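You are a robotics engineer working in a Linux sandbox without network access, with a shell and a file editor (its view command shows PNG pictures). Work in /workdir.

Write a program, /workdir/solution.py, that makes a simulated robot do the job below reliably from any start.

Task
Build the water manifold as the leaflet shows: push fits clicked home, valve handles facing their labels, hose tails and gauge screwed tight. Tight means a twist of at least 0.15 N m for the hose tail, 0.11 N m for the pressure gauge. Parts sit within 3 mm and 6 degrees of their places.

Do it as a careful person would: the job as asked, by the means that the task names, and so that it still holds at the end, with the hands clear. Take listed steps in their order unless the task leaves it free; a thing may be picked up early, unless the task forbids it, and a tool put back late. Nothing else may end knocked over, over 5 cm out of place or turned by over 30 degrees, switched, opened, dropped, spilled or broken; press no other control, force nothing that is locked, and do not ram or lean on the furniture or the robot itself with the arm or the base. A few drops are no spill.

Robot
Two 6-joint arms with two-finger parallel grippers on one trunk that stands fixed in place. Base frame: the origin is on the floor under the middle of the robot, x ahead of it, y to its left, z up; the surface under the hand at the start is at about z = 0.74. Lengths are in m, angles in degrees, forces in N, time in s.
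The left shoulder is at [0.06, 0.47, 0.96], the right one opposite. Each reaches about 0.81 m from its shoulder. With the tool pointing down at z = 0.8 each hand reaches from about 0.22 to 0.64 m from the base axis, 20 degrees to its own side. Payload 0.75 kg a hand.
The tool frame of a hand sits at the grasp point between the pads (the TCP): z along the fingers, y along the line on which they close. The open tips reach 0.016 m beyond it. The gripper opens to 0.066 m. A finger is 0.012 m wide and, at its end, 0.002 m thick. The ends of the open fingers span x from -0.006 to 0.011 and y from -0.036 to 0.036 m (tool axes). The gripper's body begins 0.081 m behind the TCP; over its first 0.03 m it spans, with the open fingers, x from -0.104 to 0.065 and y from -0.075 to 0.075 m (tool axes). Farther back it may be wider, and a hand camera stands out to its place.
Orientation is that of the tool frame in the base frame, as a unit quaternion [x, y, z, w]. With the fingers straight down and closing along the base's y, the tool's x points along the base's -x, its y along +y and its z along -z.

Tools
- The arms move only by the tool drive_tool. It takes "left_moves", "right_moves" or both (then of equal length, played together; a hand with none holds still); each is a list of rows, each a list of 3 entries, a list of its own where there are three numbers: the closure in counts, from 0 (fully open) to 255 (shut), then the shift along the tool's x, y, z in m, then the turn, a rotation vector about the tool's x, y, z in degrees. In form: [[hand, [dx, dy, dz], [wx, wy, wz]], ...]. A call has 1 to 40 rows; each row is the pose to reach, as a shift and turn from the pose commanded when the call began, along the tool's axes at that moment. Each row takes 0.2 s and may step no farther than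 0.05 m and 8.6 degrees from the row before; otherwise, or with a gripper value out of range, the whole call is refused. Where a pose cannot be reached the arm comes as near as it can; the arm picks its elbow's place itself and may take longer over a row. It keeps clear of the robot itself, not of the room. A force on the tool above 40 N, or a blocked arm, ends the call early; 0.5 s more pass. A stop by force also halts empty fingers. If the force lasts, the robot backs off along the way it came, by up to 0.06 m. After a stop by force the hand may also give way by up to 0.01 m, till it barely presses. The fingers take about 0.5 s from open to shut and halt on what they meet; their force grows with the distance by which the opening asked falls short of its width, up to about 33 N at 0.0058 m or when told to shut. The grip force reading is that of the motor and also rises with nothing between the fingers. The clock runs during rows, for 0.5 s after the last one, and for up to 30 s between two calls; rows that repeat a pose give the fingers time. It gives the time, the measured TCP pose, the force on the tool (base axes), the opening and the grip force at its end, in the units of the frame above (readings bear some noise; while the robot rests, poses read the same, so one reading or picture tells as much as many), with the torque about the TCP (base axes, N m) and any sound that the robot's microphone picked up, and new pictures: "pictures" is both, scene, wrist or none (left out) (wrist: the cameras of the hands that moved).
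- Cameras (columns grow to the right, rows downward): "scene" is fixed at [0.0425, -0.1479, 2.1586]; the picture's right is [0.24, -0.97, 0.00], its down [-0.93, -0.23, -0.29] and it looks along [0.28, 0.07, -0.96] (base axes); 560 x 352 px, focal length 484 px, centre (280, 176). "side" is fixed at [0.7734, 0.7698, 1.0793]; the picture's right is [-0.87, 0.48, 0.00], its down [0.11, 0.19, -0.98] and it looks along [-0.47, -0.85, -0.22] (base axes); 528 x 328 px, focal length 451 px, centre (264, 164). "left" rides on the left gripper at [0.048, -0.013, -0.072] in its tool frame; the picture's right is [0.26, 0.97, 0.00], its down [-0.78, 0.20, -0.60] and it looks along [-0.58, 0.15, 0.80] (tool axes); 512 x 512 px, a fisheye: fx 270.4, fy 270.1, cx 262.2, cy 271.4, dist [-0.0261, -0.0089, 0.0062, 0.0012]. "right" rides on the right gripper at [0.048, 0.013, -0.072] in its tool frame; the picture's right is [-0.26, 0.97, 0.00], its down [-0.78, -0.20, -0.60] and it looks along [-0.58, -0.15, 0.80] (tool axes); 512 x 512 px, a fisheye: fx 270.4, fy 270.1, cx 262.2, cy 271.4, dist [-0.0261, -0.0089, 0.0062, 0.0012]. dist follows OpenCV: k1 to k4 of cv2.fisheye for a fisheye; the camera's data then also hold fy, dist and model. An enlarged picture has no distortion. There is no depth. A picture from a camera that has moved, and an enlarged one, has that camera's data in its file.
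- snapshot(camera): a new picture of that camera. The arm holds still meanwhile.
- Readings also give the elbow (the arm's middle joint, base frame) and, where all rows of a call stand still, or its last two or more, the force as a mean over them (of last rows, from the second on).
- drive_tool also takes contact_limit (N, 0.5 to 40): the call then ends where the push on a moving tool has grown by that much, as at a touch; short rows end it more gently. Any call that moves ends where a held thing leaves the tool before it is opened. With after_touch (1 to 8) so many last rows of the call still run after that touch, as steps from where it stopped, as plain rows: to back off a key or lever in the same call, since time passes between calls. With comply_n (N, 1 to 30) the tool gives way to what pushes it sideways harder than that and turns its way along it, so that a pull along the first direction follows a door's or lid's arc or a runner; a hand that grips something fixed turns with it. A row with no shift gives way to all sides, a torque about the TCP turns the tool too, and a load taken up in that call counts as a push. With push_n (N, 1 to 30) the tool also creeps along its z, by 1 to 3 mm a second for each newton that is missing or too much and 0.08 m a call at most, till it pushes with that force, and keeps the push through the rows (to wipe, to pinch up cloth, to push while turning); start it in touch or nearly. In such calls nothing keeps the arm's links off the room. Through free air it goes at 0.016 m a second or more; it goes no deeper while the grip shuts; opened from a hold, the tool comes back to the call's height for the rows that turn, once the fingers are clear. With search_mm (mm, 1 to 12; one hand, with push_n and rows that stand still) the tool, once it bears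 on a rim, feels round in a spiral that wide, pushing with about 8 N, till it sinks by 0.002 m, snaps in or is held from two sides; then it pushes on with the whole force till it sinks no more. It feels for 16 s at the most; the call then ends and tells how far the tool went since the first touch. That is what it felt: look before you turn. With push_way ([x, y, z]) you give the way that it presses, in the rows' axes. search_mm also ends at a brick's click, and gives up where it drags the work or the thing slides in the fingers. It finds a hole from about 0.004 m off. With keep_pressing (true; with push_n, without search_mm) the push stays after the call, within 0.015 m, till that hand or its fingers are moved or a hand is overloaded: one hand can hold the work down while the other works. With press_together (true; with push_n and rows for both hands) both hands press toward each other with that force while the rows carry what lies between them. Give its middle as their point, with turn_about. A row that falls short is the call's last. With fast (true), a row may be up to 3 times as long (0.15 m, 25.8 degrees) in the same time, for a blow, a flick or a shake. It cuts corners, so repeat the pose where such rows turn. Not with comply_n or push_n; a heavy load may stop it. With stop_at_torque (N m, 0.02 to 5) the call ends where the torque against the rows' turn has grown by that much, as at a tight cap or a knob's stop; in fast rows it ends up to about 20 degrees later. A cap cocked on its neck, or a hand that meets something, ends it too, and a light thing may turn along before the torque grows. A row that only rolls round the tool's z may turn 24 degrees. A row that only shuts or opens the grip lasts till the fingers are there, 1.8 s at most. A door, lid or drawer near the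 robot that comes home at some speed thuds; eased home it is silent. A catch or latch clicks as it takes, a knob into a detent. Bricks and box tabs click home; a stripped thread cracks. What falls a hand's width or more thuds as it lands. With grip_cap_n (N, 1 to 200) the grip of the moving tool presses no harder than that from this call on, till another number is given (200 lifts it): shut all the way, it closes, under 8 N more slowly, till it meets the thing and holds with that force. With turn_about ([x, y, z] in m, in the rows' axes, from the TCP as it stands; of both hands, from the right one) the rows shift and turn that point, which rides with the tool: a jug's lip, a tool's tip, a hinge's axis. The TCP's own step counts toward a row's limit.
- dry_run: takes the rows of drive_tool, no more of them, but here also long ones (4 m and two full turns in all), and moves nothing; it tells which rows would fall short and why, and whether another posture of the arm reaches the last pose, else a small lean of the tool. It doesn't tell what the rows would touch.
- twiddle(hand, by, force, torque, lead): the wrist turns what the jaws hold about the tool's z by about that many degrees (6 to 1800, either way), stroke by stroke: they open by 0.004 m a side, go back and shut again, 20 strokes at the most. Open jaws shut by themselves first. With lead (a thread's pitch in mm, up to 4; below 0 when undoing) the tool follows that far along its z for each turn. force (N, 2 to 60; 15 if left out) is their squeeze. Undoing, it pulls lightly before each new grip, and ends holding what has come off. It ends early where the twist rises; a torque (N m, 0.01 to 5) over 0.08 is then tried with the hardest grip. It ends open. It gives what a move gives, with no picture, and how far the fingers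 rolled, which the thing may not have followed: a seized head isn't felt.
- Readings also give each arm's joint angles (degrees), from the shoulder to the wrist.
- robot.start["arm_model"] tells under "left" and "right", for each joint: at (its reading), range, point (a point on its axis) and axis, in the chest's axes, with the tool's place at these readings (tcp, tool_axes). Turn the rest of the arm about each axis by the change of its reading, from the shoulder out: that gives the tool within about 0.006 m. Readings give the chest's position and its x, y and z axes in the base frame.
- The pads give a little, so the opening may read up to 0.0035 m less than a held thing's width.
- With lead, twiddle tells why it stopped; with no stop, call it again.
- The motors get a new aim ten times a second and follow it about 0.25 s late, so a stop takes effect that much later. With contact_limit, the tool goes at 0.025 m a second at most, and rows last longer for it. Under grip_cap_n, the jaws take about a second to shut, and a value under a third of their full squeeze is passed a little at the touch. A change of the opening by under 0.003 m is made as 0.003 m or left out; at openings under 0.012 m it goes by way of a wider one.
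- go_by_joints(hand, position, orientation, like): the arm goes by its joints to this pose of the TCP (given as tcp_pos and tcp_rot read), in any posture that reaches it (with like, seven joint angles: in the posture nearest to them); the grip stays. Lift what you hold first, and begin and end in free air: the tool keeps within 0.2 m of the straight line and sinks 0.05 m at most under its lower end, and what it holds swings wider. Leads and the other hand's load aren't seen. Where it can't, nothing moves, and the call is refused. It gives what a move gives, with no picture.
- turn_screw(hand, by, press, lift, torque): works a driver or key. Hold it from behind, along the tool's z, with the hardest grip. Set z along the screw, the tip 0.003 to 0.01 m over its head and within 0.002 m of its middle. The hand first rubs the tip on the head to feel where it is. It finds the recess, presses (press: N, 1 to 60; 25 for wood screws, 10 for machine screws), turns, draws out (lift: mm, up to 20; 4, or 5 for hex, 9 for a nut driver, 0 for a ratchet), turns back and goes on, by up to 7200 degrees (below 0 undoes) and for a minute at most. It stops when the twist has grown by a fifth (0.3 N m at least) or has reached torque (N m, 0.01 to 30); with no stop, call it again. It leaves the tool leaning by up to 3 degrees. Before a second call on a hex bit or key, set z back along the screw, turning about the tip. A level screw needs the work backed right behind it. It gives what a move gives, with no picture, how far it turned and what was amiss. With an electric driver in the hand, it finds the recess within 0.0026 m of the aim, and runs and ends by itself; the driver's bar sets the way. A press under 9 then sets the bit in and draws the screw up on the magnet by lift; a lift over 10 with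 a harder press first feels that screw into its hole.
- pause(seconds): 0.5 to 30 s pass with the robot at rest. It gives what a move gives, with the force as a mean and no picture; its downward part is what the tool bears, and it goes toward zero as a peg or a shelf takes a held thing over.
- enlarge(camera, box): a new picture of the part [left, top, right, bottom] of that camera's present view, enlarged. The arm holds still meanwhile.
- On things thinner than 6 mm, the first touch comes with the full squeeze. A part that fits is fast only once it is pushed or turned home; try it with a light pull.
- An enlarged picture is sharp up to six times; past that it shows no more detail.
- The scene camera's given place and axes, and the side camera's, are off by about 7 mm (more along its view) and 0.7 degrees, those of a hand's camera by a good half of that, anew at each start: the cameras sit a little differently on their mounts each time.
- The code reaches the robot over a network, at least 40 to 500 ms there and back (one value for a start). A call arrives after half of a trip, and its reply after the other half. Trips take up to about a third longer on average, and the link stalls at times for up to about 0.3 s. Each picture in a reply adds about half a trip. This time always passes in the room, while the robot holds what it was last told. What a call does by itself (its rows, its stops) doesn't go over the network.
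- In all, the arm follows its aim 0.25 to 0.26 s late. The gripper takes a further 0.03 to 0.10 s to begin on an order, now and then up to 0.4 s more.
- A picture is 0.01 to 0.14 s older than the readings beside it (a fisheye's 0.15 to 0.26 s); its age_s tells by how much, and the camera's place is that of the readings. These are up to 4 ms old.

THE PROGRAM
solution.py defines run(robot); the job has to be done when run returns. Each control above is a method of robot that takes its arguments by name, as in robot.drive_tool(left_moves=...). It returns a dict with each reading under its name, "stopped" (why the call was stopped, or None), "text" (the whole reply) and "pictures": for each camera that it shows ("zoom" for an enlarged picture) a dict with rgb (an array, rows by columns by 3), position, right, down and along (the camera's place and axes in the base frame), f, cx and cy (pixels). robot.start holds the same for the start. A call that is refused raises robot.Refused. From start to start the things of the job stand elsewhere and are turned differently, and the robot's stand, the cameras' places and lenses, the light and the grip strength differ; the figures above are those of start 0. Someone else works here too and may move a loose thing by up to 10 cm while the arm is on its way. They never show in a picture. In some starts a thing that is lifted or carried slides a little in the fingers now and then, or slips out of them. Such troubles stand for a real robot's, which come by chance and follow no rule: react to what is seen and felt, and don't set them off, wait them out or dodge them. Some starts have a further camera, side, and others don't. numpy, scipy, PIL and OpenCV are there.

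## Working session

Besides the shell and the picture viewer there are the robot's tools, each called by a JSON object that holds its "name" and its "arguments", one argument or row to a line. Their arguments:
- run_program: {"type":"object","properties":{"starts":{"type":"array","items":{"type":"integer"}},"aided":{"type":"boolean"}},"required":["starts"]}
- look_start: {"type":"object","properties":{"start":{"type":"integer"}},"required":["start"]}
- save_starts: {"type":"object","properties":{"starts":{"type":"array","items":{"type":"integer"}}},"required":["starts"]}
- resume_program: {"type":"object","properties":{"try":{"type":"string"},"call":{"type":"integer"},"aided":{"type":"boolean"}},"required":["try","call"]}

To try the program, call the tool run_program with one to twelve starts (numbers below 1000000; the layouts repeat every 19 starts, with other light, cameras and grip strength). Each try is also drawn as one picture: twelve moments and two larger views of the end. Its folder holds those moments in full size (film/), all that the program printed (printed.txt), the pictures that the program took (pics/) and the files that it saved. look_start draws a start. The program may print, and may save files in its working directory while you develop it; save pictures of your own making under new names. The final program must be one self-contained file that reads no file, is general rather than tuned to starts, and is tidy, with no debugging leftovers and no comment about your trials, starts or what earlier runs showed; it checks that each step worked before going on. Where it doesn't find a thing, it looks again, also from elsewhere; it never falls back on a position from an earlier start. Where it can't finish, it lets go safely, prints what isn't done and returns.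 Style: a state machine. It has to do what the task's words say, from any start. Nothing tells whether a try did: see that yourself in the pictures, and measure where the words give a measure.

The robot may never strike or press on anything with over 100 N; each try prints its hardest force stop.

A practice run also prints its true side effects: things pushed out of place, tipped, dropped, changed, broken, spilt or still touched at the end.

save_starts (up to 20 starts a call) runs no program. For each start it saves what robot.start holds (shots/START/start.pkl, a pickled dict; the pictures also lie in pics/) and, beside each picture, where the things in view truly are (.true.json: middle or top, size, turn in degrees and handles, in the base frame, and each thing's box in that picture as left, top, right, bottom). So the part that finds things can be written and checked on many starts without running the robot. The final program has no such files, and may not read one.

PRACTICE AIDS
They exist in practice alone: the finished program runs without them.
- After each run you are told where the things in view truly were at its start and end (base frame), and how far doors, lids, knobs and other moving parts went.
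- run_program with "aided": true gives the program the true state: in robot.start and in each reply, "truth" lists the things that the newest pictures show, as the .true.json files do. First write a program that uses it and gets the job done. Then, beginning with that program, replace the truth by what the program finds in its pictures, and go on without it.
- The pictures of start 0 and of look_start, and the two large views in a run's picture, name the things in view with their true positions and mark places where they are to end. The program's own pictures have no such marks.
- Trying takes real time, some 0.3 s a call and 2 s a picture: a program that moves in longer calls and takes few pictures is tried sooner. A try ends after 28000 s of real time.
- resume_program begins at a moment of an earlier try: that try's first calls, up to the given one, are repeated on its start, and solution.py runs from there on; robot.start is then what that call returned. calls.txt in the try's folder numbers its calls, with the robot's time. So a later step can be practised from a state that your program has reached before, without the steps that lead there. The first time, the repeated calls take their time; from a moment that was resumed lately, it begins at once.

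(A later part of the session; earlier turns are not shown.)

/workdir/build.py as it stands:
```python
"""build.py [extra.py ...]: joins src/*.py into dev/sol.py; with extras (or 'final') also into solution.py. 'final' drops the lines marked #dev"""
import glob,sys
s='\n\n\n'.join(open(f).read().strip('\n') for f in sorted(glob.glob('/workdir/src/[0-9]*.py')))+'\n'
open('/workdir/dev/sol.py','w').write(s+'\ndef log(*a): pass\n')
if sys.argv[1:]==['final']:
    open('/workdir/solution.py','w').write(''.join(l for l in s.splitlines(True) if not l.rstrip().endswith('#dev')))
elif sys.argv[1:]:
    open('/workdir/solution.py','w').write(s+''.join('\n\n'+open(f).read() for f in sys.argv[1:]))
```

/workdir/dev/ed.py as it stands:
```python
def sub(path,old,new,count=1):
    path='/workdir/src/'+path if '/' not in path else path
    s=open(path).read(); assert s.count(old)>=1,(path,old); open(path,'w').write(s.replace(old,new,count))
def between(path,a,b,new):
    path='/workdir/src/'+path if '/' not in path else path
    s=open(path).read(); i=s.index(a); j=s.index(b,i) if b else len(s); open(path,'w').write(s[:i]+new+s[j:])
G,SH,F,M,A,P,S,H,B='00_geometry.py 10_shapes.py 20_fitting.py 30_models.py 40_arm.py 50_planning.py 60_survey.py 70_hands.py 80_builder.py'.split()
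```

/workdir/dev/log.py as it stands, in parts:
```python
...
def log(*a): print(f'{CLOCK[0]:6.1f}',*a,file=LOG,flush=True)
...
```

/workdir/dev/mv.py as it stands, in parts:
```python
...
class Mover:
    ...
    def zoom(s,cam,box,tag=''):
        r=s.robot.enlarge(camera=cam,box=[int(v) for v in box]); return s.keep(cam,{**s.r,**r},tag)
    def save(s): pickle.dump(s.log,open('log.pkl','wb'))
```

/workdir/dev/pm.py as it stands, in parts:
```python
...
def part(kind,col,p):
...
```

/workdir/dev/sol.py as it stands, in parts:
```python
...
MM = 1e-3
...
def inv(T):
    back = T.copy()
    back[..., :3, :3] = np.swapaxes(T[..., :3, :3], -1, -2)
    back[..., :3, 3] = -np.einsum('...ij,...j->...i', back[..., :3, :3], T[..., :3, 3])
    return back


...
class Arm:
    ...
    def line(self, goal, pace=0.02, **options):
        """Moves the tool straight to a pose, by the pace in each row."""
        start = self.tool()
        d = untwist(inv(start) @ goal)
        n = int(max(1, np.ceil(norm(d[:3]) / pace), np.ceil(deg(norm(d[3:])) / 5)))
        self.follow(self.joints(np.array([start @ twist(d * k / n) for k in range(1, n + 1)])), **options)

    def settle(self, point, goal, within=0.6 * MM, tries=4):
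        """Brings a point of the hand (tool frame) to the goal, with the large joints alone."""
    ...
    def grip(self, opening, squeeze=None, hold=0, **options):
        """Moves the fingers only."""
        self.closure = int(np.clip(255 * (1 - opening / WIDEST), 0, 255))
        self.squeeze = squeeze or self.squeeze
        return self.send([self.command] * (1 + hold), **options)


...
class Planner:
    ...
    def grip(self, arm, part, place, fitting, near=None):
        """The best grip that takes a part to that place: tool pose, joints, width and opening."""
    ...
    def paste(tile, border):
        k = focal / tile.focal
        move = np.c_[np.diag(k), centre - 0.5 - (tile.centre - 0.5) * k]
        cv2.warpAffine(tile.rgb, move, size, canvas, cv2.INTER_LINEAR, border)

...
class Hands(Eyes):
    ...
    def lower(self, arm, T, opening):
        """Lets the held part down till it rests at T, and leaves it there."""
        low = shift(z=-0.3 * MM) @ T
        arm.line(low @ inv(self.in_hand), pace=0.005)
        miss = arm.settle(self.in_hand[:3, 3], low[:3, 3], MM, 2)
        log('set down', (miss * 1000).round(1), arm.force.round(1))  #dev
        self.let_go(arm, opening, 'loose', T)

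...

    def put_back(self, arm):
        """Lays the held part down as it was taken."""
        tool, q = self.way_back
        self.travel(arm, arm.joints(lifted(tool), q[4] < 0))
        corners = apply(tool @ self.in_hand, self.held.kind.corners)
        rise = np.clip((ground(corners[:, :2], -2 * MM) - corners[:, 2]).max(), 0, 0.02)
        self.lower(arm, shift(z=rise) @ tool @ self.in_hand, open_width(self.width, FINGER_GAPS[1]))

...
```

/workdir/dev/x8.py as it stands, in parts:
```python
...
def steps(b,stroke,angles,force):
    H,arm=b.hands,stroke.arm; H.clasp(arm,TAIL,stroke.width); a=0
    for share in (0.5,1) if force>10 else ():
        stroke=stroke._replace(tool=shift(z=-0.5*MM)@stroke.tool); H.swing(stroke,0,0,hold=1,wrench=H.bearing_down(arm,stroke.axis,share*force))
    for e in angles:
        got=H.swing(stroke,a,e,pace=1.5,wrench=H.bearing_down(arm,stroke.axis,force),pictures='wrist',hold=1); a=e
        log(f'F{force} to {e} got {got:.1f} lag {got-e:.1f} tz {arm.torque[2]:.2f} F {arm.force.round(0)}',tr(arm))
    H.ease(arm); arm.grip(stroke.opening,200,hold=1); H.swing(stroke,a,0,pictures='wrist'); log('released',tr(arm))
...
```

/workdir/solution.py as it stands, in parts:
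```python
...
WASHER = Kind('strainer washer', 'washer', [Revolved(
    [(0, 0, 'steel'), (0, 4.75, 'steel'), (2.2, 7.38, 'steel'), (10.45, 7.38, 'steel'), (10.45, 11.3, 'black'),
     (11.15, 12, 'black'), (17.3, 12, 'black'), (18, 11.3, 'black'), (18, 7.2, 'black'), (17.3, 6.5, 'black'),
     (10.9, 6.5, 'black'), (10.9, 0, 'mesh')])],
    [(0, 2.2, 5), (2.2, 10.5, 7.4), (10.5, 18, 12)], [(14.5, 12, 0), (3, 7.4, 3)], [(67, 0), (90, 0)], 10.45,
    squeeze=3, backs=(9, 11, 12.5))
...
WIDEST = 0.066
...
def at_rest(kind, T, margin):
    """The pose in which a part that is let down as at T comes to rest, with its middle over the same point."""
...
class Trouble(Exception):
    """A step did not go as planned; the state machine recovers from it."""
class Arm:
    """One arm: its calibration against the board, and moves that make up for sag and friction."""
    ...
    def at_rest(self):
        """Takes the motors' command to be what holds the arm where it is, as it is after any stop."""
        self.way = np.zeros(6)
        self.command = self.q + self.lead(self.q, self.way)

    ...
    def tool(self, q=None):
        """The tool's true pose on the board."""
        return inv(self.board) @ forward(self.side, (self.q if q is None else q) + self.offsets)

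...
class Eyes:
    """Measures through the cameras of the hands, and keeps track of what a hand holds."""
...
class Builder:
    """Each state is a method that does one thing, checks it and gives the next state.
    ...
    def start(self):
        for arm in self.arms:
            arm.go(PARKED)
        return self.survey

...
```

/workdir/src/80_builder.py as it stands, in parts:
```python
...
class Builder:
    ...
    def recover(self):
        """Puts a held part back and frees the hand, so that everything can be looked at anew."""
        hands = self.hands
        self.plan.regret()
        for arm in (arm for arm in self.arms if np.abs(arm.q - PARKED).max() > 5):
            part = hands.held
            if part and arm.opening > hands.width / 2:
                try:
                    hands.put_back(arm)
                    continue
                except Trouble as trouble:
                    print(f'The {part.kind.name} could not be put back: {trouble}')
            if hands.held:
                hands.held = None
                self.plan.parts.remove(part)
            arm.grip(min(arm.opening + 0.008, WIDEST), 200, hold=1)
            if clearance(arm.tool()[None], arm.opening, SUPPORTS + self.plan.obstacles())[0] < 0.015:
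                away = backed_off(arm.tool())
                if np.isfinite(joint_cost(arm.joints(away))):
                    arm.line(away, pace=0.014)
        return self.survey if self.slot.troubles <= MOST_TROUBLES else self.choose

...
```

```bash
cd /workdir && cat > /tmp/e5.py <<'E'
from ed import *
sub(H,"""        arm.line(low @ inv(self.in_hand), pace=0.005)
        miss = arm.settle(self.in_hand[:3, 3], low[:3, 3], MM, 2)
""","""        arm.line(low @ inv(self.in_hand), pace=0.005, wrench=np.zeros(6), contact_limit=20)
        miss = arm.settle(self.in_hand[:3, 3], low[:3, 3], MM, 0 if arm.reply['stopped'] else 2)
""")
sub(H,"""    def put_back(self, arm):""","""    def still_holds(self, arm):
        \"\"\"Whether the part is between the fingers, once they have had the time to shut without it.\"\"\"
        arm.grip(0, hold=2)
        return arm.opening > self.width / 2

    def put_back(self, arm):""")
sub(B,"""            if part and arm.opening > hands.width / 2:""","""            if part and hands.still_holds(arm):""")
E
PYTHONPATH=dev python /tmp/e5.py && python - <<'E'
import glob
from PIL import Image, ImageDraw
R='runs/044_start8020/'
calls=[l.split() for l in open(R+'calls.txt') if 'enlarge' in l]; pics=sorted(glob.glob(R+'pics/*zoom.png'),key=lambda f:int(f.split('/')[-1].split('_')[0]))
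print(len(calls),len(pics))
sel=[(c,p) for c,p in zip(calls,pics) if c[0] in('768','782','783','795') or abs(float(c[1])-782.6)<0.5]
W=Image.new('RGB',(400*len(sel),400))
for k,(c,p) in enumerate(sel):
    im=Image.open(p).convert('RGB').resize((400,400)).point(lambda v:int(255*(v/255)**0.7)); ImageDraw.Draw(im).text((4,4),' '.join(c),fill=(255,255,0)); W.paste(im,(k*400,0))
W.save('dev/s8020.png')
E
```

```text
210 210
```

View /workdir/dev/s8020.png

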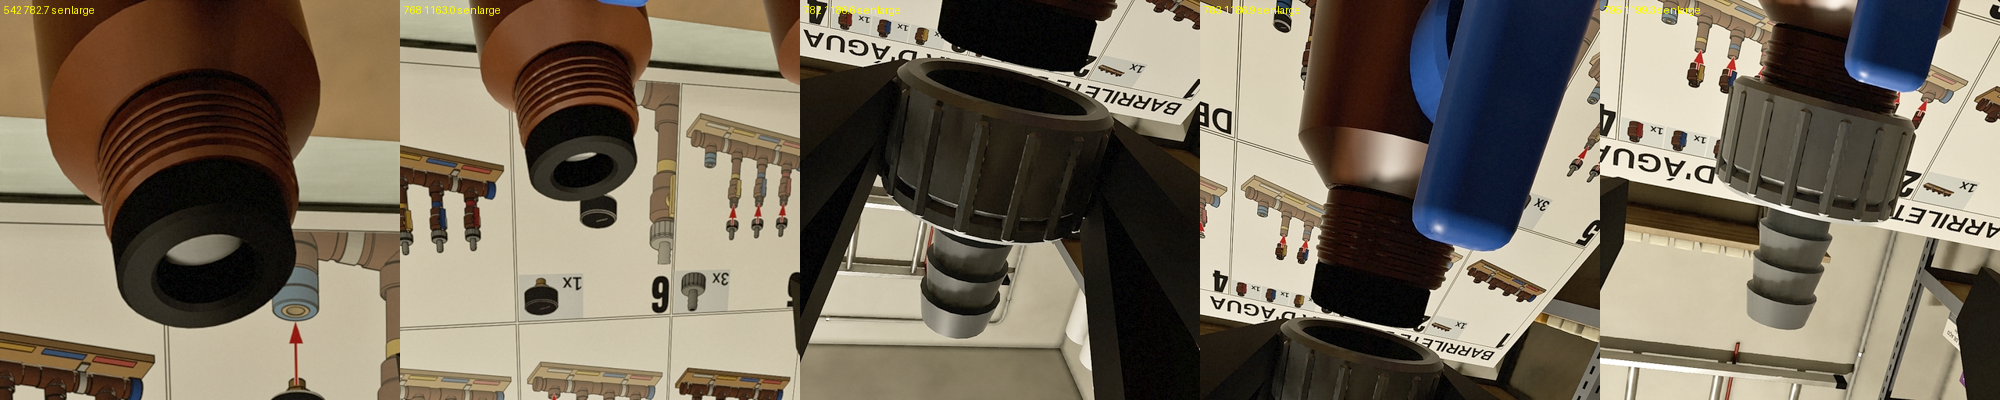

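```bash
cd /workdir && cp runs/044_start8026/ck8.pkl dev/ck_8026_8.pkl && echo "/workdir/dev/ck_8026_8.pkl 10" > dev/RESUME && cat > dev/hook.py <<'E'
_resumed=resumed
def resumed(robot,path):
    b=_resumed(robot,path)
    b.plan.parts=[p for p in b.plan.parts if not(p.kind is WASHER and p.state=='loose')]
    b.slot=b.steps[2][1]; b.slot.visited=True; b.slot.troubles=2; b.start=b.survey
    for a in b.arms: a.at_rest()
    return b
E
python build.py dev/log.py dev/hook.py && python -m py_compile solution.py
```

```text
(no output)
```

{"name": "resume_program", "arguments": {
  "try": "043_start8026",
  "call": 348
}}

```text
start 8026: the program ran to its end; ended at 553 s after 38 calls; force stops 0; side effects: none; picture: runs/045_start8026/film.png
truly, at the start (base frame, m): strainer washer middle [0.572, -0.154, 0.761], turned -112.0 degrees; strainer washer middle [0.29, -0.2, 0.761], turned 153.0 degrees; strainer washer middle [0.271, -0.12, 0.75], turned -146.0 degrees; short riser pipe middle [0.605, 0.258, 0.764], turned -32.0 degrees; red valve middle [0.328, 0.19, 0.768], turned 10.0 degrees; hose tail middle [0.288, 0.06, 0.767], turned -101.0 degrees; medium riser pipe middle [0.577, 0.093, 0.765], turned -47.0 degrees; blue valve middle [0.318, 0.319, 0.768], turned -22.0 degrees; hose tail middle [0.29, -0.038, 0.767], turned 169.0 degrees; long riser pipe middle [0.632, 0.176, 0.76], turned -149.0 degrees; yellow valve middle [0.473, 0.422, 0.761], turned 102.0 degrees; hose tail middle [0.358, -0.288, 0.767], turned 44.0 degrees; gauge adaptor middle [0.358, -0.193, 0.769], turned 105.0 degrees; pressure gauge middle [0.573, -0.305, 0.77], turned 109.0 degrees; manifold pipe middle [0.465, 0.01, 0.786], turned -90.0 degrees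; manifold work board middle [0.445, 0.01, 0.752], turned -90.0 degrees
truly, at the end (base frame, m): strainer washer middle [0.478, 0.052, 0.918], turned 158.0 degrees; strainer washer middle [0.478, 0.138, 0.901], turned 34.0 degrees; strainer washer middle [0.477, -0.032, 0.936], turned 28.0 degrees; short riser pipe middle [0.477, 0.138, 0.829], turned 95.0 degrees; red valve middle [0.469, 0.138, 0.871], turned -87.0 degrees; hose tail middle [0.288, 0.06, 0.767], turned -101.0 degrees; medium riser pipe middle [0.478, 0.053, 0.838], turned -146.0 degrees; blue valve middle [0.469, 0.053, 0.887], turned -89.0 degrees; hose tail middle [0.29, -0.038, 0.767], turned 169.0 degrees; long riser pipe middle [0.478, -0.032, 0.847], turned -42.0 degrees; yellow valve middle [0.469, -0.032, 0.905], turned -89.0 degrees; hose tail middle [0.358, -0.288, 0.767], turned 44.0 degrees; gauge adaptor middle [0.478, -0.117, 0.824], turned -105.0 degrees; pressure gauge middle [0.573, -0.305, 0.77], turned 109.0 degrees
Not done: hose tail on the yellow valve, hose tail on the blue valve, hose tail on the red valve, pressure gauge
```

```bash
cd /workdir && cp -r src src_v46 && cat > dev/inject.py <<'E'
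# practice only: lets parts go at random moments, to exercise the recovery
def drop(H,arm):
    stage,DEV['stage']=DEV['stage'],None
    log('INJECT',stage,H.held.kind.name,(arm.tool()[:3,3]*1000).round())
    arm.grip(min(H.width+0.012,WIDEST),200,hold=2); arm.grip(0,hold=1)
    raise Trouble('let go for the test')
_bpick=Builder.pick
def pick(b):
    rng=DEV.setdefault('rng',np.random.default_rng(int(b.robot.start['left_tcp_pos'][0]*1e4)))
    DEV['H']=b.hands; DEV['seen']=0; DEV['stage']=None
    if not getattr(b.slot,'injected',0): DEV['stage']=rng.choice([None,'lift','carry','offer'],p=[.3,.15,.25,.3])
    b.slot.injected=getattr(b.slot,'injected',0)+(DEV['stage'] is not None)
    return _bpick(b)
Builder.pick=pick
_see_held=Eyes.see_held
def see_held(H,arm,*a):
    DEV['seen']+=1
    if DEV.get('stage')==('lift' if DEV['seen']==1 else 'offer'): drop(H,arm)
    return _see_held(H,arm,*a)
Eyes.see_held=see_held
_glide=Arm.glide
def glide(arm,q):
    if DEV.get('stage')=='carry' and DEV['rng'].random()<0.7 and q[4]*arm.q[4]>0:
        _glide(arm,arm.q+DEV['rng'].uniform(0.2,1)*(q-arm.q)); drop(DEV['H'],arm)
    return _glide(arm,q)
Arm.glide=glide
# the threads are not the subject here: a part that stands on its thread counts as done
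def take_thread(b):
    b.slot.done=True; b.slot.part.state='fast'; return b.choose
Builder.take_thread=take_thread
E
python build.py dev/log.py dev/inject.py && python -m py_compile solution.py
```

```text
(no output)
```

{"name": "run_program", "arguments": {
  "starts": [8040,8043,8046,8049,8052,8055]
}}

```text
start 8040: the program ran to its end; ended at 781 s after 484 calls; force stops 0; side effects: manifold tail0 on the floor; manifold tail1 on the floor; picture: runs/046_start8040/film.png
truly, at the start (base frame, m): strainer washer middle [0.423, -0.005, 0.761], turned 86.0 degrees; strainer washer middle [0.38, -0.211, 0.761], turned 147.0 degrees; strainer washer middle [0.381, -0.265, 0.761], turned 145.0 degrees; short riser pipe middle [0.552, 0.406, 0.765], turned -85.0 degrees; red valve middle [0.346, 0.393, 0.768], turned 85.0 degrees; hose tail middle [0.327, 0.295, 0.759], turned -100.0 degrees; medium riser pipe middle [0.504, 0.414, 0.788], turned 40.0 degrees; blue valve middle [0.391, 0.504, 0.768], turned -25.0 degrees; hose tail middle [0.323, -0.048, 0.762], turned 167.0 degrees; long riser pipe middle [0.529, 0.484, 0.764], turned -26.0 degrees; yellow valve middle [0.425, 0.4, 0.771], turned -107.0 degrees; hose tail middle [0.351, 0.057, 0.767], turned -133.0 degrees; gauge adaptor middle [0.37, -0.147, 0.769], turned 22.0 degrees; pressure gauge middle [0.524, -0.264, 0.77], turned -89.0 degrees; manifold pipe middle [0.515, 0.11, 0.786], turned -90.0 degrees; manifold work board middle [0.495, 0.11, 0.752], turned -90.0 degrees
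truly, at the end (base frame, m): strainer washer middle [0.346, 0.085, 0.761], turned 93.0 degrees; strainer washer middle [0.329, -0.125, 0.761], turned 154.0 degrees; strainer washer middle [0.337, -0.179, 0.761], turned 152.0 degrees; short riser pipe middle [0.421, 0.338, 0.829], turned -163.0 degrees; red valve middle [0.413, 0.337, 0.87], turned -81.0 degrees; hose tail middle [0.145, 0.302, 0.015], turned 139.0 degrees; medium riser pipe middle [0.431, 0.254, 0.838], turned 67.0 degrees; blue valve middle [0.419, 0.274, 0.893], turned -145.0 degrees; hose tail middle [0.567, 0.201, 0.015], turned 127.0 degrees; long riser pipe middle [0.441, 0.169, 0.847], turned -178.0 degrees; yellow valve middle [0.433, 0.168, 0.905], turned -82.0 degrees; hose tail middle [0.269, 0.138, 0.767], turned -120.0 degrees; gauge adaptor middle [0.451, 0.085, 0.824], turned -159.0 degrees; pressure gauge middle [0.477, -0.16, 0.77], turned -83.0 degrees
blue riser: let go for the test
gauge adaptor: let go for the test
red valve: let go for the test
The red valve could not be put back: the left arm was stopped in row 16 (left hand): the held thing left the tool; the commanded pose is now the measured one
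blue valve: let go for the test
blue valve: there is no way to take it
blue valve: there is no way to take it
blue valve: there is no way to take it
blue valve: there is no way to take it
blue valve: there is no way to take it
blue valve: there is no way to take it
blue valve: there is no way to take it
blue valve: there is no way to take it
blue valve: there is no way to take it
blue valve: there is no way to take it
blue valve: there is no way to take it
Not done: blue valve, strainer washer on the red valve, strainer washer on the blue valve, strainer washer on the yellow valve, hose tail on the yellow valve, hose tail on the blue valve, hose tail on the red valve, pressure gauge

start 8043: the program ran to its end; ended at 814 s after 477 calls; force stops 0; side effects: none; picture: runs/046_start8043/film.png
truly, at the start (base frame, m): strainer washer middle [0.446, -0.309, 0.749], turned -172.0 degrees; strainer washer middle [0.42, -0.007, 0.761], turned 112.0 degrees; strainer washer middle [0.403, -0.052, 0.761], turned -9.0 degrees; short riser pipe middle [0.45, 0.492, 0.764], turned 27.0 degrees; red valve middle [0.545, 0.508, 0.768], turned 16.0 degrees; hose tail middle [0.412, 0.313, 0.767], turned -101.0 degrees; medium riser pipe middle [0.57, 0.424, 0.765], turned -98.0 degrees; blue valve middle [0.366, 0.261, 0.768], turned 117.0 degrees; hose tail middle [0.352, 0.347, 0.767], turned -130.0 degrees; long riser pipe middle [0.634, 0.492, 0.764], turned -176.0 degrees; yellow valve middle [0.623, 0.296, 0.768], turned 48.0 degrees; hose tail middle [0.357, 0.021, 0.767], turned 121.0 degrees; gauge adaptor middle [0.607, -0.063, 0.769], turned 138.0 degrees; pressure gauge middle [0.589, -0.198, 0.77], turned 37.0 degrees; manifold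 pipe middle [0.515, 0.11, 0.786], turned -90.0 degrees; manifold work board middle [0.495, 0.11, 0.752], turned -90.0 degrees
truly, at the end (base frame, m): strainer washer middle [0.446, -0.309, 0.749], turned -172.0 degrees; strainer washer middle [0.42, -0.007, 0.761], turned 112.0 degrees; strainer washer middle [0.403, -0.052, 0.761], turned -9.0 degrees; short riser pipe middle [0.527, 0.238, 0.829], turned 90.0 degrees; red valve middle [0.519, 0.238, 0.87], turned -88.0 degrees; hose tail middle [0.412, 0.313, 0.767], turned -101.0 degrees; medium riser pipe middle [0.527, 0.153, 0.838], turned 164.0 degrees; blue valve middle [0.519, 0.152, 0.888], turned -88.0 degrees; hose tail middle [0.352, 0.347, 0.767], turned -130.0 degrees; long riser pipe middle [0.527, 0.068, 0.847], turned 148.0 degrees; yellow valve middle [0.532, 0.093, 0.909], turned 175.0 degrees; hose tail middle [0.357, 0.021, 0.767], turned 121.0 degrees; gauge adaptor middle [0.528, -0.017, 0.824], turned -151.0 degrees; pressure gauge middle [0.589, -0.198, 0.77], turned 37.0 degrees
red riser: let go for the test
blue riser: let go for the test
yellow riser: let go for the test
red valve: let go for the test
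blue valve: the left arm was stopped in row 5 (left hand): the held thing left the tool; the commanded pose is now the measured one
yellow valve: let go for the test
yellow valve: it is nowhere to be seen
yellow valve: it is nowhere to be seen
yellow valve: it is nowhere to be seen
Not done: yellow valve, strainer washer on the red valve, strainer washer on the blue valve, strainer washer on the yellow valve, hose tail on the yellow valve, hose tail on the blue valve, hose tail on the red valve, pressure gauge

start 8046: the program ran to its end; ended at 842 s after 501 calls; force stops 0; side effects: none; picture: runs/046_start8046/film.png
truly, at the start (base frame, m): strainer washer middle [0.317, -0.213, 0.761], turned 164.0 degrees; strainer washer middle [0.285, -0.122, 0.761], turned 131.0 degrees; strainer washer middle [0.338, -0.258, 0.761], turned -104.0 degrees; short riser pipe middle [0.606, 0.141, 0.764], turned 34.0 degrees; red valve middle [0.457, 0.401, 0.768], turned -149.0 degrees; hose tail middle [0.611, 0.263, 0.761], turned 5.0 degrees; medium riser pipe middle [0.638, 0.533, 0.753], turned -119.0 degrees; blue valve middle [0.308, 0.229, 0.768], turned 3.0 degrees; hose tail middle [0.352, -0.127, 0.767], turned -100.0 degrees; long riser pipe middle [0.35, 0.313, 0.765], turned 158.0 degrees; yellow valve middle [0.311, 0.157, 0.768], turned 108.0 degrees; hose tail middle [0.314, -0.025, 0.767], turned 2.0 degrees; gauge adaptor middle [0.374, -0.368, 0.757], turned -90.0 degrees; pressure gauge middle [0.471, -0.416, 0.758], turned -146.0 degrees; manifold pipe middle [0.465, 0.06, 0.786], turned -90.0 degrees; manifold work board middle [0.445, 0.06, 0.752], turned -90.0 degrees
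truly, at the end (base frame, m): strainer washer middle [0.317, -0.213, 0.761], turned 164.0 degrees; strainer washer middle [0.285, -0.122, 0.761], turned 130.0 degrees; strainer washer middle [0.338, -0.258, 0.761], turned -104.0 degrees; short riser pipe middle [0.477, 0.188, 0.829], turned 60.0 degrees; red valve middle [0.469, 0.187, 0.87], turned -87.0 degrees; hose tail middle [0.611, 0.263, 0.761], turned 5.0 degrees; medium riser pipe middle [0.477, 0.103, 0.838], turned -110.0 degrees; blue valve middle [0.469, 0.102, 0.887], turned -88.0 degrees; hose tail middle [0.352, -0.127, 0.767], turned -100.0 degrees; long riser pipe middle [0.477, 0.018, 0.847], turned -52.0 degrees; yellow valve middle [0.473, 0.027, 0.919], turned 179.0 degrees; hose tail middle [0.316, -0.049, 0.767], turned -62.0 degrees; gauge adaptor middle [0.477, -0.067, 0.824], turned -41.0 degrees; pressure gauge middle [0.471, -0.416, 0.758], turned -146.0 degrees
yellow riser: let go for the test
gauge adaptor: let go for the test
red valve: the left arm was stopped in row 5 (left hand): the held thing left the tool; the commanded pose is now the measured one
blue valve: let go for the test
yellow valve: let go for the test
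yellow valve: the yellow valve is not where it was seen
yellow valve: there is no way to take it
yellow valve: there is no way to take it
yellow valve: the yellow valve is not where it was seen
yellow valve: the yellow valve is not where it was seen
yellow valve: it is nowhere to be seen
yellow valve: it is nowhere to be seen
Not done: yellow valve, strainer washer on the red valve, strainer washer on the blue valve, strainer washer on the yellow valve, hose tail on the yellow valve, hose tail on the blue valve, hose tail on the red valve, pressure gauge

start 8049: the program ran to its end; ended at 772 s after 492 calls; force stops 0; side effects: none; picture: runs/046_start8049/film.png
truly, at the start (base frame, m): strainer washer middle [0.347, -0.22, 0.761], turned -10.0 degrees; strainer washer middle [0.363, -0.41, 0.761], turned 9.0 degrees; strainer washer middle [0.363, -0.164, 0.761], turned -48.0 degrees; short riser pipe middle [0.39, 0.099, 0.765], turned -123.0 degrees; red valve middle [0.612, 0.247, 0.768], turned 49.0 degrees; hose tail middle [0.329, 0.22, 0.761], turned 140.0 degrees; medium riser pipe middle [0.384, 0.276, 0.765], turned 46.0 degrees; blue valve middle [0.634, 0.037, 0.768], turned -160.0 degrees; hose tail middle [0.307, -0.103, 0.755], turned -153.0 degrees; long riser pipe middle [0.575, 0.369, 0.753], turned -121.0 degrees; yellow valve middle [0.314, 0.101, 0.761], turned -176.0 degrees; hose tail middle [0.345, -0.269, 0.767], turned 151.0 degrees; gauge adaptor middle [0.644, -0.305, 0.769], turned -93.0 degrees; pressure gauge middle [0.649, -0.352, 0.77], turned 94.0 degrees; manifold pipe middle [0.515, -0.09, 0.786], turned -90.0 degrees; manifold work board middle [0.495, -0.09, 0.752], turned -90.0 degrees
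truly, at the end (base frame, m): strainer washer middle [0.347, -0.22, 0.761], turned -10.0 degrees; strainer washer middle [0.363, -0.41, 0.761], turned 9.0 degrees; strainer washer middle [0.363, -0.164, 0.761], turned -48.0 degrees; short riser pipe middle [0.527, 0.037, 0.829], turned -13.0 degrees; red valve middle [0.519, 0.037, 0.87], turned -88.0 degrees; hose tail middle [0.329, 0.22, 0.761], turned 140.0 degrees; medium riser pipe middle [0.527, -0.048, 0.838], turned 150.0 degrees; blue valve middle [0.519, -0.048, 0.888], turned -89.0 degrees; hose tail middle [0.307, -0.103, 0.755], turned -153.0 degrees; long riser pipe middle [0.527, -0.133, 0.847], turned -106.0 degrees; yellow valve middle [0.52, -0.181, 0.843], turned -26.0 degrees; hose tail middle [0.346, -0.266, 0.767], turned 122.0 degrees; gauge adaptor middle [0.528, -0.218, 0.824], turned 165.0 degrees; pressure gauge middle [0.649, -0.352, 0.77], turned 94.0 degrees
red riser: let go for the test
blue riser: let go for the test
yellow riser: let go for the test
red valve: let go for the test
yellow valve: let go for the test
yellow valve: the yellow valve is not where it was seen
yellow valve: there is no way to take it
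yellow valve: there is no way to take it
yellow valve: there is no way to take it
yellow valve: there is no way to take it
yellow valve: there is no way to take it
yellow valve: there is no way to take it
yellow valve: there is no way to take it
yellow valve: there is no way to take it
yellow valve: there is no way to take it
yellow valve: there is no way to take it
Not done: yellow valve, strainer washer on the red valve, strainer washer on the blue valve, strainer washer on the yellow valve, hose tail on the yellow valve, hose tail on the blue valve, hose tail on the red valve, pressure gauge

start 8052: the program ran to its end; ended at 1007 s after 732 calls; force stops 1, the hardest at 40 N; side effects: manifold tail2 on the floor; picture: runs/046_start8052/film.png
truly, at the start (base frame, m): strainer washer middle [0.361, -0.12, 0.761], turned 179.0 degrees; strainer washer middle [0.364, -0.176, 0.761], turned 30.0 degrees; strainer washer middle [0.449, -0.21, 0.762], turned -8.0 degrees; short riser pipe middle [0.368, 0.338, 0.765], turned -142.0 degrees; red valve middle [0.611, 0.376, 0.768], turned 140.0 degrees; hose tail middle [0.343, 0.008, 0.767], turned -159.0 degrees; medium riser pipe middle [0.407, 0.187, 0.765], turned 166.0 degrees; blue valve middle [0.317, 0.163, 0.765], turned -173.0 degrees; hose tail middle [0.625, 0.114, 0.767], turned -28.0 degrees; long riser pipe middle [0.627, 0.18, 0.764], turned 65.0 degrees; yellow valve middle [0.438, 0.41, 0.767], turned 127.0 degrees; hose tail middle [0.389, -0.303, 0.767], turned 74.0 degrees; gauge adaptor middle [0.46, -0.31, 0.774], turned -90.0 degrees; pressure gauge middle [0.481, -0.374, 0.77], turned 59.0 degrees; manifold pipe middle [0.515, 0.01, 0.786], turned -90.0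 degrees; manifold work board middle [0.495, 0.01, 0.752], turned -90.0 degrees
truly, at the end (base frame, m): strainer washer middle [0.526, 0.137, 0.901], turned 174.0 degrees; strainer washer middle [0.529, 0.052, 0.918], turned 26.0 degrees; strainer washer middle [0.525, -0.034, 0.936], turned 92.0 degrees; short riser pipe middle [0.527, 0.137, 0.829], turned 141.0 degrees; red valve middle [0.519, 0.137, 0.87], turned -89.0 degrees; hose tail middle [0.524, -0.035, 0.958], turned -116.0 degrees; medium riser pipe middle [0.527, 0.052, 0.838], turned 174.0 degrees; blue valve middle [0.519, 0.052, 0.888], turned -89.0 degrees; hose tail middle [0.528, 0.052, 0.94], turned -93.0 degrees; long riser pipe middle [0.527, -0.033, 0.847], turned -63.0 degrees; yellow valve middle [0.518, -0.033, 0.906], turned -89.0 degrees; hose tail middle [0.382, 0.176, 0.015], turned 68.0 degrees; gauge adaptor middle [0.527, -0.118, 0.824], turned 95.0 degrees; pressure gauge middle [0.481, -0.374, 0.77], turned 59.0 degrees
red riser: let go for the test
yellow riser: let go for the test
The yellow riser could not be put back: the left arm was stopped in row 3 (left hand): the held thing left the tool; the commanded pose is now the measured one
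gauge adaptor: let go for the test
blue valve: let go for the test
yellow valve: let go for the test
strainer washer on the red valve: let go for the test
strainer washer on the blue valve: let go for the test
hose tail on the yellow valve: let go for the test
The hose tail could not be put back: the right arm was stopped in row 5 (right hand): the force on the tool passed its limit at 40 N (the readings are from after the stop); the commanded pose is now the measured one
hose tail on the blue valve: let go for the test
hose tail on the red valve: it is nowhere to be seen
hose tail on the red valve: it is nowhere to be seen
hose tail on the red valve: it is nowhere to be seen
Not done: hose tail on the red valve, pressure gauge

start 8055: the program ran to its end; ended at 938 s after 522 calls; force stops 0; side effects: none; picture: runs/046_start8055/film.png
truly, at the start (base frame, m): strainer washer middle [0.367, -0.284, 0.761], turned 28.0 degrees; strainer washer middle [0.321, -0.18, 0.75], turned 136.0 degrees; strainer washer middle [0.377, -0.218, 0.761], turned 33.0 degrees; short riser pipe middle [0.62, 0.351, 0.765], turned 29.0 degrees; red valve middle [0.355, 0.348, 0.768], turned -21.0 degrees; hose tail middle [0.537, 0.379, 0.767], turned -42.0 degrees; medium riser pipe middle [0.472, 0.366, 0.765], turned 1.0 degrees; blue valve middle [0.65, 0.148, 0.768], turned -48.0 degrees; hose tail middle [0.402, 0.165, 0.767], turned -179.0 degrees; long riser pipe middle [0.336, 0.137, 0.764], turned 54.0 degrees; yellow valve middle [0.643, 0.264, 0.772], turned 33.0 degrees; hose tail middle [0.376, -0.032, 0.767], turned -45.0 degrees; gauge adaptor middle [0.388, -0.133, 0.769], turned -169.0 degrees; pressure gauge middle [0.539, -0.354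, 0.77], turned -179.0 degrees; manifold pipe middle [0.515, 0.01, 0.786], turned -90.0 degrees; manifold work board middle [0.495, 0.01, 0.752], turned -90.0 degrees
truly, at the end (base frame, m): strainer washer middle [0.349, -0.233, 0.761], turned 30.0 degrees; strainer washer middle [0.301, -0.156, 0.75], turned -113.0 degrees; strainer washer middle [0.357, -0.166, 0.761], turned 35.0 degrees; short riser pipe middle [0.496, 0.195, 0.829], turned 155.0 degrees; red valve middle [0.489, 0.194, 0.871], turned -86.0 degrees; hose tail middle [0.504, 0.433, 0.767], turned -36.0 degrees; medium riser pipe middle [0.499, 0.11, 0.838], turned -43.0 degrees; blue valve middle [0.491, 0.109, 0.888], turned -87.0 degrees; hose tail middle [0.372, 0.211, 0.767], turned -122.0 degrees; long riser pipe middle [0.502, 0.025, 0.847], turned -159.0 degrees; yellow valve middle [0.517, 0.037, 0.915], turned -179.0 degrees; hose tail middle [0.35, 0.017, 0.767], turned -47.0 degrees; gauge adaptor middle [0.504, -0.06, 0.824], turned 152.0 degrees; pressure gauge middle [0.523, -0.297, 0.77], turned -178.0 degrees
red riser: let go for the test
blue riser: the left arm was stopped in row 18 (left hand): the held thing left the tool; the commanded pose is now the measured one
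gauge adaptor: let go for the test
red valve: let go for the test
blue valve: let go for the test
yellow valve: let go for the test
yellow valve: it is nowhere to be seen
yellow valve: it is nowhere to be seen
yellow valve: there is no way to take it
yellow valve: it is nowhere to be seen
Not done: yellow valve, strainer washer on the red valve, strainer washer on the blue valve, strainer washer on the yellow valve, hose tail on the yellow valve, hose tail on the blue valve, hose tail on the red valve, pressure gauge
```

```bash
cd /workdir && for s in 8040 8043 8046 8049 8052 8055; do echo "=== $s"; grep "INJECT\|STOP\|set down\| board \| found \|put back\|look_in_place\|standing" runs/046_start$s/log.txt | awk '/INJECT/{n=0} {if(n++<7 && seen) print} /INJECT/{if(!seen){print}; seen=1}' | cut -c1-135 | grep -v "## look_in" | head -42; done
```

```text
=== 8040
 124.8 INJECT carry blue riser [  0. 143. 207.]
 132.5 board [0.5  0.12] [-0.2 -0.   0. ] [0. 0. 0.]
 132.5   found blue riser 1402 0.89 0.79 [194. 183.  13.]
 143.8   standing blue riser [0.12] False 0 [-0.3  0.3 -4.5] [ 0.4 -0.7  0. ] 5.0
 186.8   standing blue riser [0.98] True 0 [-0.2  0.  -0.1] [-0.   0.4  0.2] 5.0
 229.4   standing yellow riser [0.97] True 0 [-0.2 -0.1  0.1] [-0.1  0.4 10. ] 5.0
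 256.5 INJECT offer gauge adaptor [   6. -128.  126.]
 274.2 set down [ 0.4 -0.5 -0.2] [-1.8 -1.3  3.2]
 280.2 board [0.5  0.12] [ 0.  -0.1  0. ] [ 0.  0. -0.]
 280.2   found gauge adaptor 477 0.73 0.64 [-145. -266.   29.]
 291.2   standing gauge adaptor [0.17] False 0 [ 0.3 -0.1  7.7] [-2.1  1.9  0.1] 4.96
 334.6   standing gauge adaptor [0.97] True 0 [-0.1  0.2 -0. ] [ 0.5  0.4 -3.3] 4.87
 365.2 INJECT offer red valve [  4. 124. 162.]
 374.3 STOP stopped in row 16 (left hand): the held thing left the tool; the commanded pose is now the measured one
 377.7 board [0.41 0.22] [-90.6 100.4   0. ] [0.  0.  6.6]
 377.7   found red valve 615 0.68 0.65 [-79. 132.  44.]
 377.7   found strainer washer 212 0.91 0.54 [-132. -376.   21.]
 395.6   standing red valve [0.13] False 0.0 [-0.  -0.5 -0.1] [ -0.1  -1.  149.9] 3.33
 535.7 INJECT offer blue valve [  4.  37. 203.]
 544.3 board [0.41 0.22] [0. 0. 0.] [ 0.  0. -0.]
 544.3   found blue valve 145 0.54 0.15 [-10.  62.  46.]
 559.9   standing blue valve [0.19] False 0.73 [-0.2  0.9  0.3] [ -1.   -1.4 -84.1] 1.53
 565.1 board [0.41 0.22] [ 0. -0.  0.] [ 0.  0. -0.]
 565.1   found blue valve 141 0.55 0.14 [-10.  62.  46.]
=== 8043
  73.0 INJECT offer red riser [ 15. 136. 136.]
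  81.3 board [0.51 0.11] [-0.  0.  0.] [0. 0. 0.]
  93.0   standing red riser [0.75] True 0 [ 0.5 -0.1  1.1] [ 0.3 -0.1  0.6] 4.97
 125.9   standing red riser [0.79] True 0 [ 0.  -0.3  0.2] [ 0.4 -0.5  0.3] 4.97
 142.2 INJECT carry blue riser [ 54. 270. 109.]
 150.0 board [0.51 0.11] [-0.2 -0.1  0. ] [0.  0.  0.1]
 150.0   found blue riser 868 0.8 0.6 [ 65. 261.  37.]
 159.9   standing blue riser [0.12] False 0 [-0.5 -0.6 -4.5] [ 1.4 -0.7  0. ] 5.0
 198.5   standing blue riser [0.97] True 0 [ 0.1  0.2 -0.1] [ 0.1 -0.  -0.8] 4.92
 224.5 INJECT offer yellow riser [ 12. -44. 171.]
 232.5 board [0.51 0.11] [-0.1  0.1  0. ] [ 0.  0. -0.]
 232.5   found yellow riser 283 0.8 0.35 [ 25. -50.  71.]
 242.3   standing yellow riser [0.82] True 0 [-0.6  0.7  0.7] [0.7 1.1 0.9] 4.94
 271.7   standing yellow riser [0.9] True 0 [-0.3  0.2  0.1] [ 0.2  0.  -0.3] 5.0
 310.1   standing gauge adaptor [0.68] True 0 [ 0.9 -0.3 -0.1] [-0.  -0.1  4.2] 4.79
 339.8 INJECT offer red valve [ 17. 138. 160.]
 355.9 set down [-3.   0.8 -3.6] [-0.7 -0.2  6.4]
 361.7 board [0.51 0.11] [0.2 0.2 0. ] [ 0.   0.  -0.1]
 361.7   found red valve 1665 0.83 0.75 [ 25. 422.  21.]
 373.7   standing red valve [0.29] False 0.0 [0.6 0.4 0.9] [  0.9  -1.1 150. ] 4.05
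 418.5   standing red valve [0.82] True 0.61 [ 0.1 -0.1  0.1] [  0.1  -0.1 -42.7] 0.47
 584.2 INJECT offer yellow valve [  5. -46. 224.]
 592.5 board [0.51 0.11] [ 0.1 -0.1  0. ] [0. 0. 0.]
 602.7   standing yellow valve [0.23] False 0.35 [ 0.7 -0.  -1.2] [ -1.1   0.7 -86.2] 0.71
 619.9   found strainer washer 176 0.97 0.4 [-108. -161.   22.]
 619.9   found strainer washer 162 0.97 0.36 [ -96. -117.   21.]
 619.9   found hose tail 88 0.71 0.17 [-159.  -89.   27.]
=== 8046
 162.8 INJECT carry yellow riser [-54.  -7. 254.]
 170.3 board [0.46 0.06] [-0.2  0.1  0. ] [ 0.  0. -0.]
 170.3   found yellow riser 1400 0.84 0.77 [-107.  -87.   25.]
 170.3   found hose tail 758 0.85 0.76 [-147. -109.   27.]
 177.0   standing yellow riser [0.07] False 0 [-0.1  0.2 -5.9] [-0.9 -1.   0. ] 5.0
 213.6   standing yellow riser [0.97] True 0 [-0.3 -0.1 -0.1] [-0.1  0.2 24.8] 5.0
 235.0 INJECT offer gauge adaptor [  13. -136.  125.]
 249.8 set down [-4.7 -0.5 -2.7] [ 5.4  1.9 10.2]
 256.5 board [0.46 0.06] [0. 0. 0.] [ 0.  0. -0.]
 263.2   standing gauge adaptor [0.07] False 0 [0.3 0.6 5.2] [-0.8 -0.2  0. ] 5.0
 298.3   standing gauge adaptor [0.88] True 0 [0.2 0.5 0.2] [ 0.1 -0.1 75.1] 4.99
 320.2 STOP stopped in row 5 (left hand): the held thing left the tool; the commanded pose is now the measured one
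 428.2 INJECT carry blue valve [-51.  49. 247.]
 435.8 board [0.46 0.06] [0.1 0.  0. ] [ 0.  0. -0.]
 435.8   found blue valve 1409 0.81 0.65 [-157.  -19.   31.]
 442.5   standing blue valve [0.19] False -0.06 [-0.3 -0.2  0.4] [  0.1  -0.4 145.1] 1.22
 489.5   standing blue valve [0.91] False 0.0 [-0.1 -0.1 -0.1] [  -0.3   -0.1 -127.7] 4.76
 493.2   standing blue valve [0.79] False 0.77 [-0.1  0.1  0. ] [  -0.1    0.2 -109.9] 0.54
 544.0 INJECT carry yellow valve [  4. -52. 229.]
 552.9 board [0.46 0.06] [ 0.1 -0.1  0. ] [0. 0. 0.]
 552.9   found yellow valve 343 0.55 0.53 [ 58. -41.  57.]
 560.5   standing yellow valve [0.32] False 0.19 [-0.9  0.5  0.4] [   0.5    1.7 -122.3] 0.94
 593.2 board [0.46 0.06] [-0. -0.  0.] [0. 0. 0.]
 593.2   found yellow valve 317 0.61 0.4 [ 55. -39.  58.]
=== 8049
  76.0 INJECT carry red riser [-65. 194.  96.]
  84.8 board [ 0.51 -0.08] [-0.  0.  0.] [ 0.  0. -0.]
  84.8   found red riser 805 0.85 0.67 [-18. 204.  32.]
  84.8   found pressure gauge 380 0.81 0.39 [ 134. -262.   30.]
  97.2   standing red riser [0.12] False 0 [-0.6 -2.1 -3.3] [ 3.2 -1.  -0. ] 5.0
 143.0   standing red riser [0.81] True 0 [-0. -0.  0.] [-0.3  0.7  1.2] 4.96
 170.5 INJECT offer blue riser [  2.  45. 142.]
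 180.2 board [ 0.52 -0.08] [ 0.5 -0.5  0. ] [0. 0. 0.]
 180.2   found pressure gauge 390 0.81 0.39 [ 134. -262.   30.]
 193.0   standing blue riser [0.76] True 0 [-0.5  0.1  1.5] [-0.2  0.2  1.4] 4.81
 233.0   standing blue riser [0.85] True 0 [-0.2 -1.  -0.9] [-2.4  0.8  0.3] 4.85
 251.4 INJECT lift yellow riser [ 83. 446.  66.]
 261.8 board [ 0.52 -0.08] [0.  0.1 0. ] [ 0.  0. -0.]
 261.8   found yellow riser 2001 0.97 0.83 [ 61. 460.  13.]
 261.8   found pressure gauge 400 0.82 0.39 [ 134. -262.   30.]
 313.7   standing yellow riser [0.95] True 0 [ 0.  -0.1 -0. ] [ -0.    0.4 -29.7] 4.99
 361.8   standing gauge adaptor [0.89] True 0 [0.1 1.  0.1] [-0.7  0.2 65.8] 4.49
 387.9 INJECT lift red valve [ 91. 326.  83.]
 397.0 board [ 0.52 -0.08] [ 0.  -0.1  0. ] [0. 0. 0.]
 397.0   found red valve 1148 0.75 0.71 [ 90. 332.  31.]
 397.0   found pressure gauge 362 0.8 0.37 [ 134. -262.   30.]
 454.7   standing red valve [0.92] False 0.02 [-0.1 -0.1 -0.1] [  -0.4   -0.1 -114.2] 0.27
 482.9   standing red valve [0.75] True 0.7 [-0.4 -0.1  0.4] [ 0.3 -0.4  1.8] 0.18
 545.4   standing blue valve [0.85] True 0.82 [-0.2 -0.1 -0. ] [  -0.4    0.  -123.2] 0.43
 625.9 INJECT offer yellow valve [ 11. -50. 231.]
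 634.9 board [ 0.51 -0.08] [-0.2  0.1  0. ] [0. 0. 0.]
 634.9   found pressure gauge 363 0.8 0.37 [ 134. -262.   30.]
 634.9   found yellow valve 218 0.57 0.32 [ 58. -47.  57.]
 647.2   standing yellow valve [0.51] False 0.72 [0.2 0.  8. ] [-0.5 -4.7  4.5] 0.33
 675.0 board [ 0.51 -0.08] [0. 0. 0.] [ 0.  0. -0.]
=== 8052
  55.5 INJECT lift red riser [-160.  344.   77.]
  63.2 board [ 0.52 -0.02] [-0. -0.  0.] [ 0.  0. -0.]
  63.2   found red riser 894 0.84 0.72 [-151.  332.   25.]
  63.2   found pressure gauge 339 0.79 0.36 [ -34. -384.   30.]
  98.9   standing red riser [0.67] True 0 [ 0.2 -0.  -1.1] [-0.4  2.8  0.4] 4.99
 129.2   standing blue riser [0.96] True 0 [-0.3 -0.1 -0. ] [-0.1  0.5  5.2] 5.0
 163.5 INJECT offer yellow riser [-119.   82.   51.]
 169.2 STOP stopped in row 3 (left hand): the held thing left the tool; the commanded pose is now the measured one
 172.8 board [ 0.52 -0.02] [0.2 0.1 0. ] [ 0.  0. -0.]
 172.8   found yellow riser 1711 0.96 0.73 [-103.   64.   25.]
 172.8   found pressure gauge 340 0.79 0.36 [ -34. -384.   30.]
 208.9   standing yellow riser [0.94] True 0 [-0.2 -0.1  0.1] [-0.1  0.1 -4.7] 5.0
 231.4 INJECT offer gauge adaptor [  13. -131.  133.]
 244.6 set down [0.1 0.4 0.4] [ 2.5 -0.2  3.3]
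 250.3 board [ 0.52 -0.02] [ 0.2 -0.   0. ] [0. 0. 0.]
 250.3   found gauge adaptor 915 0.98 0.71 [ -59. -299.   41.]
 250.3   found pressure gauge 337 0.79 0.36 [ -34. -384.   30.]
 258.6   standing gauge adaptor [0.01] False 0 [ 0.1 -0.1  1.7] [ 0.2  0.3 -0. ] 5.0
 378.3 INJECT carry blue valve [-151.  129.  109.]
 385.9 board [ 0.52 -0.02] [-0.4 -0.3  0. ] [ 0.  0. -0.]
 385.9   found blue valve 1559 0.84 0.69 [-131.  131.   31.]
 385.9   found pressure gauge 343 0.79 0.37 [ -34. -384.   30.]
 394.0   standing blue valve [0.18] False -0.01 [-0.5  0.4  0.7] [  0.3  -0.8 143.9] 5.0
 434.0   standing blue valve [0.91] False 0.0 [-0.3 -0.2 -0.1] [  -0.4   -0.3 -129.8] 0.66
 497.2 INJECT carry yellow valve [ -6. -28. 229.]
 505.2 board [ 0.52 -0.02] [0.3 0.  0. ] [0. 0. 0.]
 505.2   found yellow valve 1661 0.87 0.69 [-90.  33.  31.]
 505.2   found pressure gauge 351 0.79 0.37 [ -34. -384.   30.]
 512.8   standing yellow valve [0.21] False -0.01 [-0.2 -0.5 -0.2] [ -0.4  -2.5 137.8] 4.96
 561.4   standing yellow valve [0.81] True 0.5 [0.1 0.  0. ] [  -0.     0.1 -108.6] 0.3
 616.8 INJECT carry strainer washer [-125.  -41.  193.]
 623.9 board [ 0.52 -0.02] [-0.2 -0.1  0. ] [0. 0. 0.]
 623.9   found pressure gauge 344 0.79 0.36 [ -34. -384.   30.]
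 623.9   found strainer washer 298 0.96 0.66 [-124.  -44.   21.]
 661.1   standing strainer washer [0.76] True 0 [ 0.2 -0.3  0.5] [-1.3 -0.5 -0.1] 4.99
 682.0 INJECT offer strainer washer [  9.  47. 215.]
 690.4 board [ 0.52 -0.02] [0. 0. 0.] [ 0.  0. -0.]
 690.4   found pressure gauge 345 0.79 0.36 [ -34. -384.   30.]
 697.6   standing strainer washer [0.57] True 0 [-0.  -0.3  0.8] [-0.6 -2.1  3.1] 3.23
 697.6   standing strainer washer [0.58] True 0 [-0.  -0.3  0.7] [-0.7 -2.1  3. ] 3.28
 730.6   standing strainer washer [0.73] True 0 [0.9 0.4 0.7] [ 0.7 -0.7 -0.7] 4.56
 752.7 INJECT offer hose tail [  8. -40. 224.]
=== 8055
  63.2 INJECT lift red riser [113. 325.  77.]
  72.7 board [0.51 0.02] [-0. -0.  0.] [ 0.  0. -0.]
  72.7   found red riser 975 0.88 0.72 [104. 343.  24.]
 117.5   standing red riser [0.86] True 0 [ 0.   0.1 -0.1] [-0.1  0.9  5. ] 5.0
 138.5 STOP stopped in row 18 (left hand): the held thing left the tool; the commanded pose is now the measured one
 143.5 board [0.51 0.02] [-0.1 -0.   0. ] [0. 0. 0.]
 143.5   found blue riser 880 0.76 0.68 [-15. 324.  25.]
 272.5 INJECT offer gauge adaptor [  10. -132.  127.]
 282.4 board [0.51 0.02] [-0.1  0.1  0. ] [0. 0. 0.]
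 282.4   found gauge adaptor 981 0.96 0.83 [ 191. -197.   17.]
 292.2   standing gauge adaptor [0.09] False 0 [ 0.  -0.1  1.6] [0.3 0.2 0. ] 5.0
 329.3 set down [-0.9 -1.7 -1.8] [ 3.3  4.5 -1.3]
 369.0   standing gauge adaptor [0.93] True 0 [0.2 0.1 0.4] [  0.8   0.6 -19.9] 4.99
 401.2 INJECT offer red valve [  3. 123. 164.]
 414.9 STOP stopped in row 5 (left hand): the force on the tool changed by as much as was asked; the commanded pose now lies on the row
 414.9 set down [ -1.9   1.4 -31.9] [1.6 0.2 3.9]
 420.4 board [0.49 0.08] [-26.4  56.3   0. ] [0.  0.  1.8]
 420.4   found red valve 982 0.83 0.61 [-125.  282.   43.]
 420.4   found hose tail 818 0.9 0.73 [-113.  148.   27.]
 420.4   found strainer washer 329 0.98 0.71 [-195. -217.    9.]
 509.8 INJECT carry blue valve [ 79. 146. 197.]
 518.1 board [0.49 0.08] [ 0. -0.  0.] [ 0.  0. -0.]
 518.1   found blue valve 1212 0.72 0.71 [ 95. 198.  31.]
 528.5   standing blue valve [0.2] False -0.01 [ 0.3 -0.3 -0.1] [ -1.2  -0.6 156. ] 5.0
 592.8   standing blue valve [0.87] True 0.18 [-0.  0. -0.] [ -0.1  -0.1 -78.5] 0.49
 615.8   standing blue valve [0.73] True 0.33 [-0.4  0.   0.3] [0.1 0.1 1.5] 0.14
 648.5 INJECT offer yellow valve [  7. -44. 229.]
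 657.0 board [0.49 0.08] [-0. -0.  0.] [0. 0. 0.]
 667.8   standing yellow valve [0.25] False 0.19 [-1.7  0.9  1.8] [  -3.6   -4.5 -111.8] 1.17
 674.2   found strainer washer 182 0.93 0.43 [-149. -293.   21.]
 707.1   found pressure gauge 213 0.59 0.43 [  23. -364.   30.]
 717.7   found hose tail 457 0.83 0.56 [ 26. 365.  27.]
```

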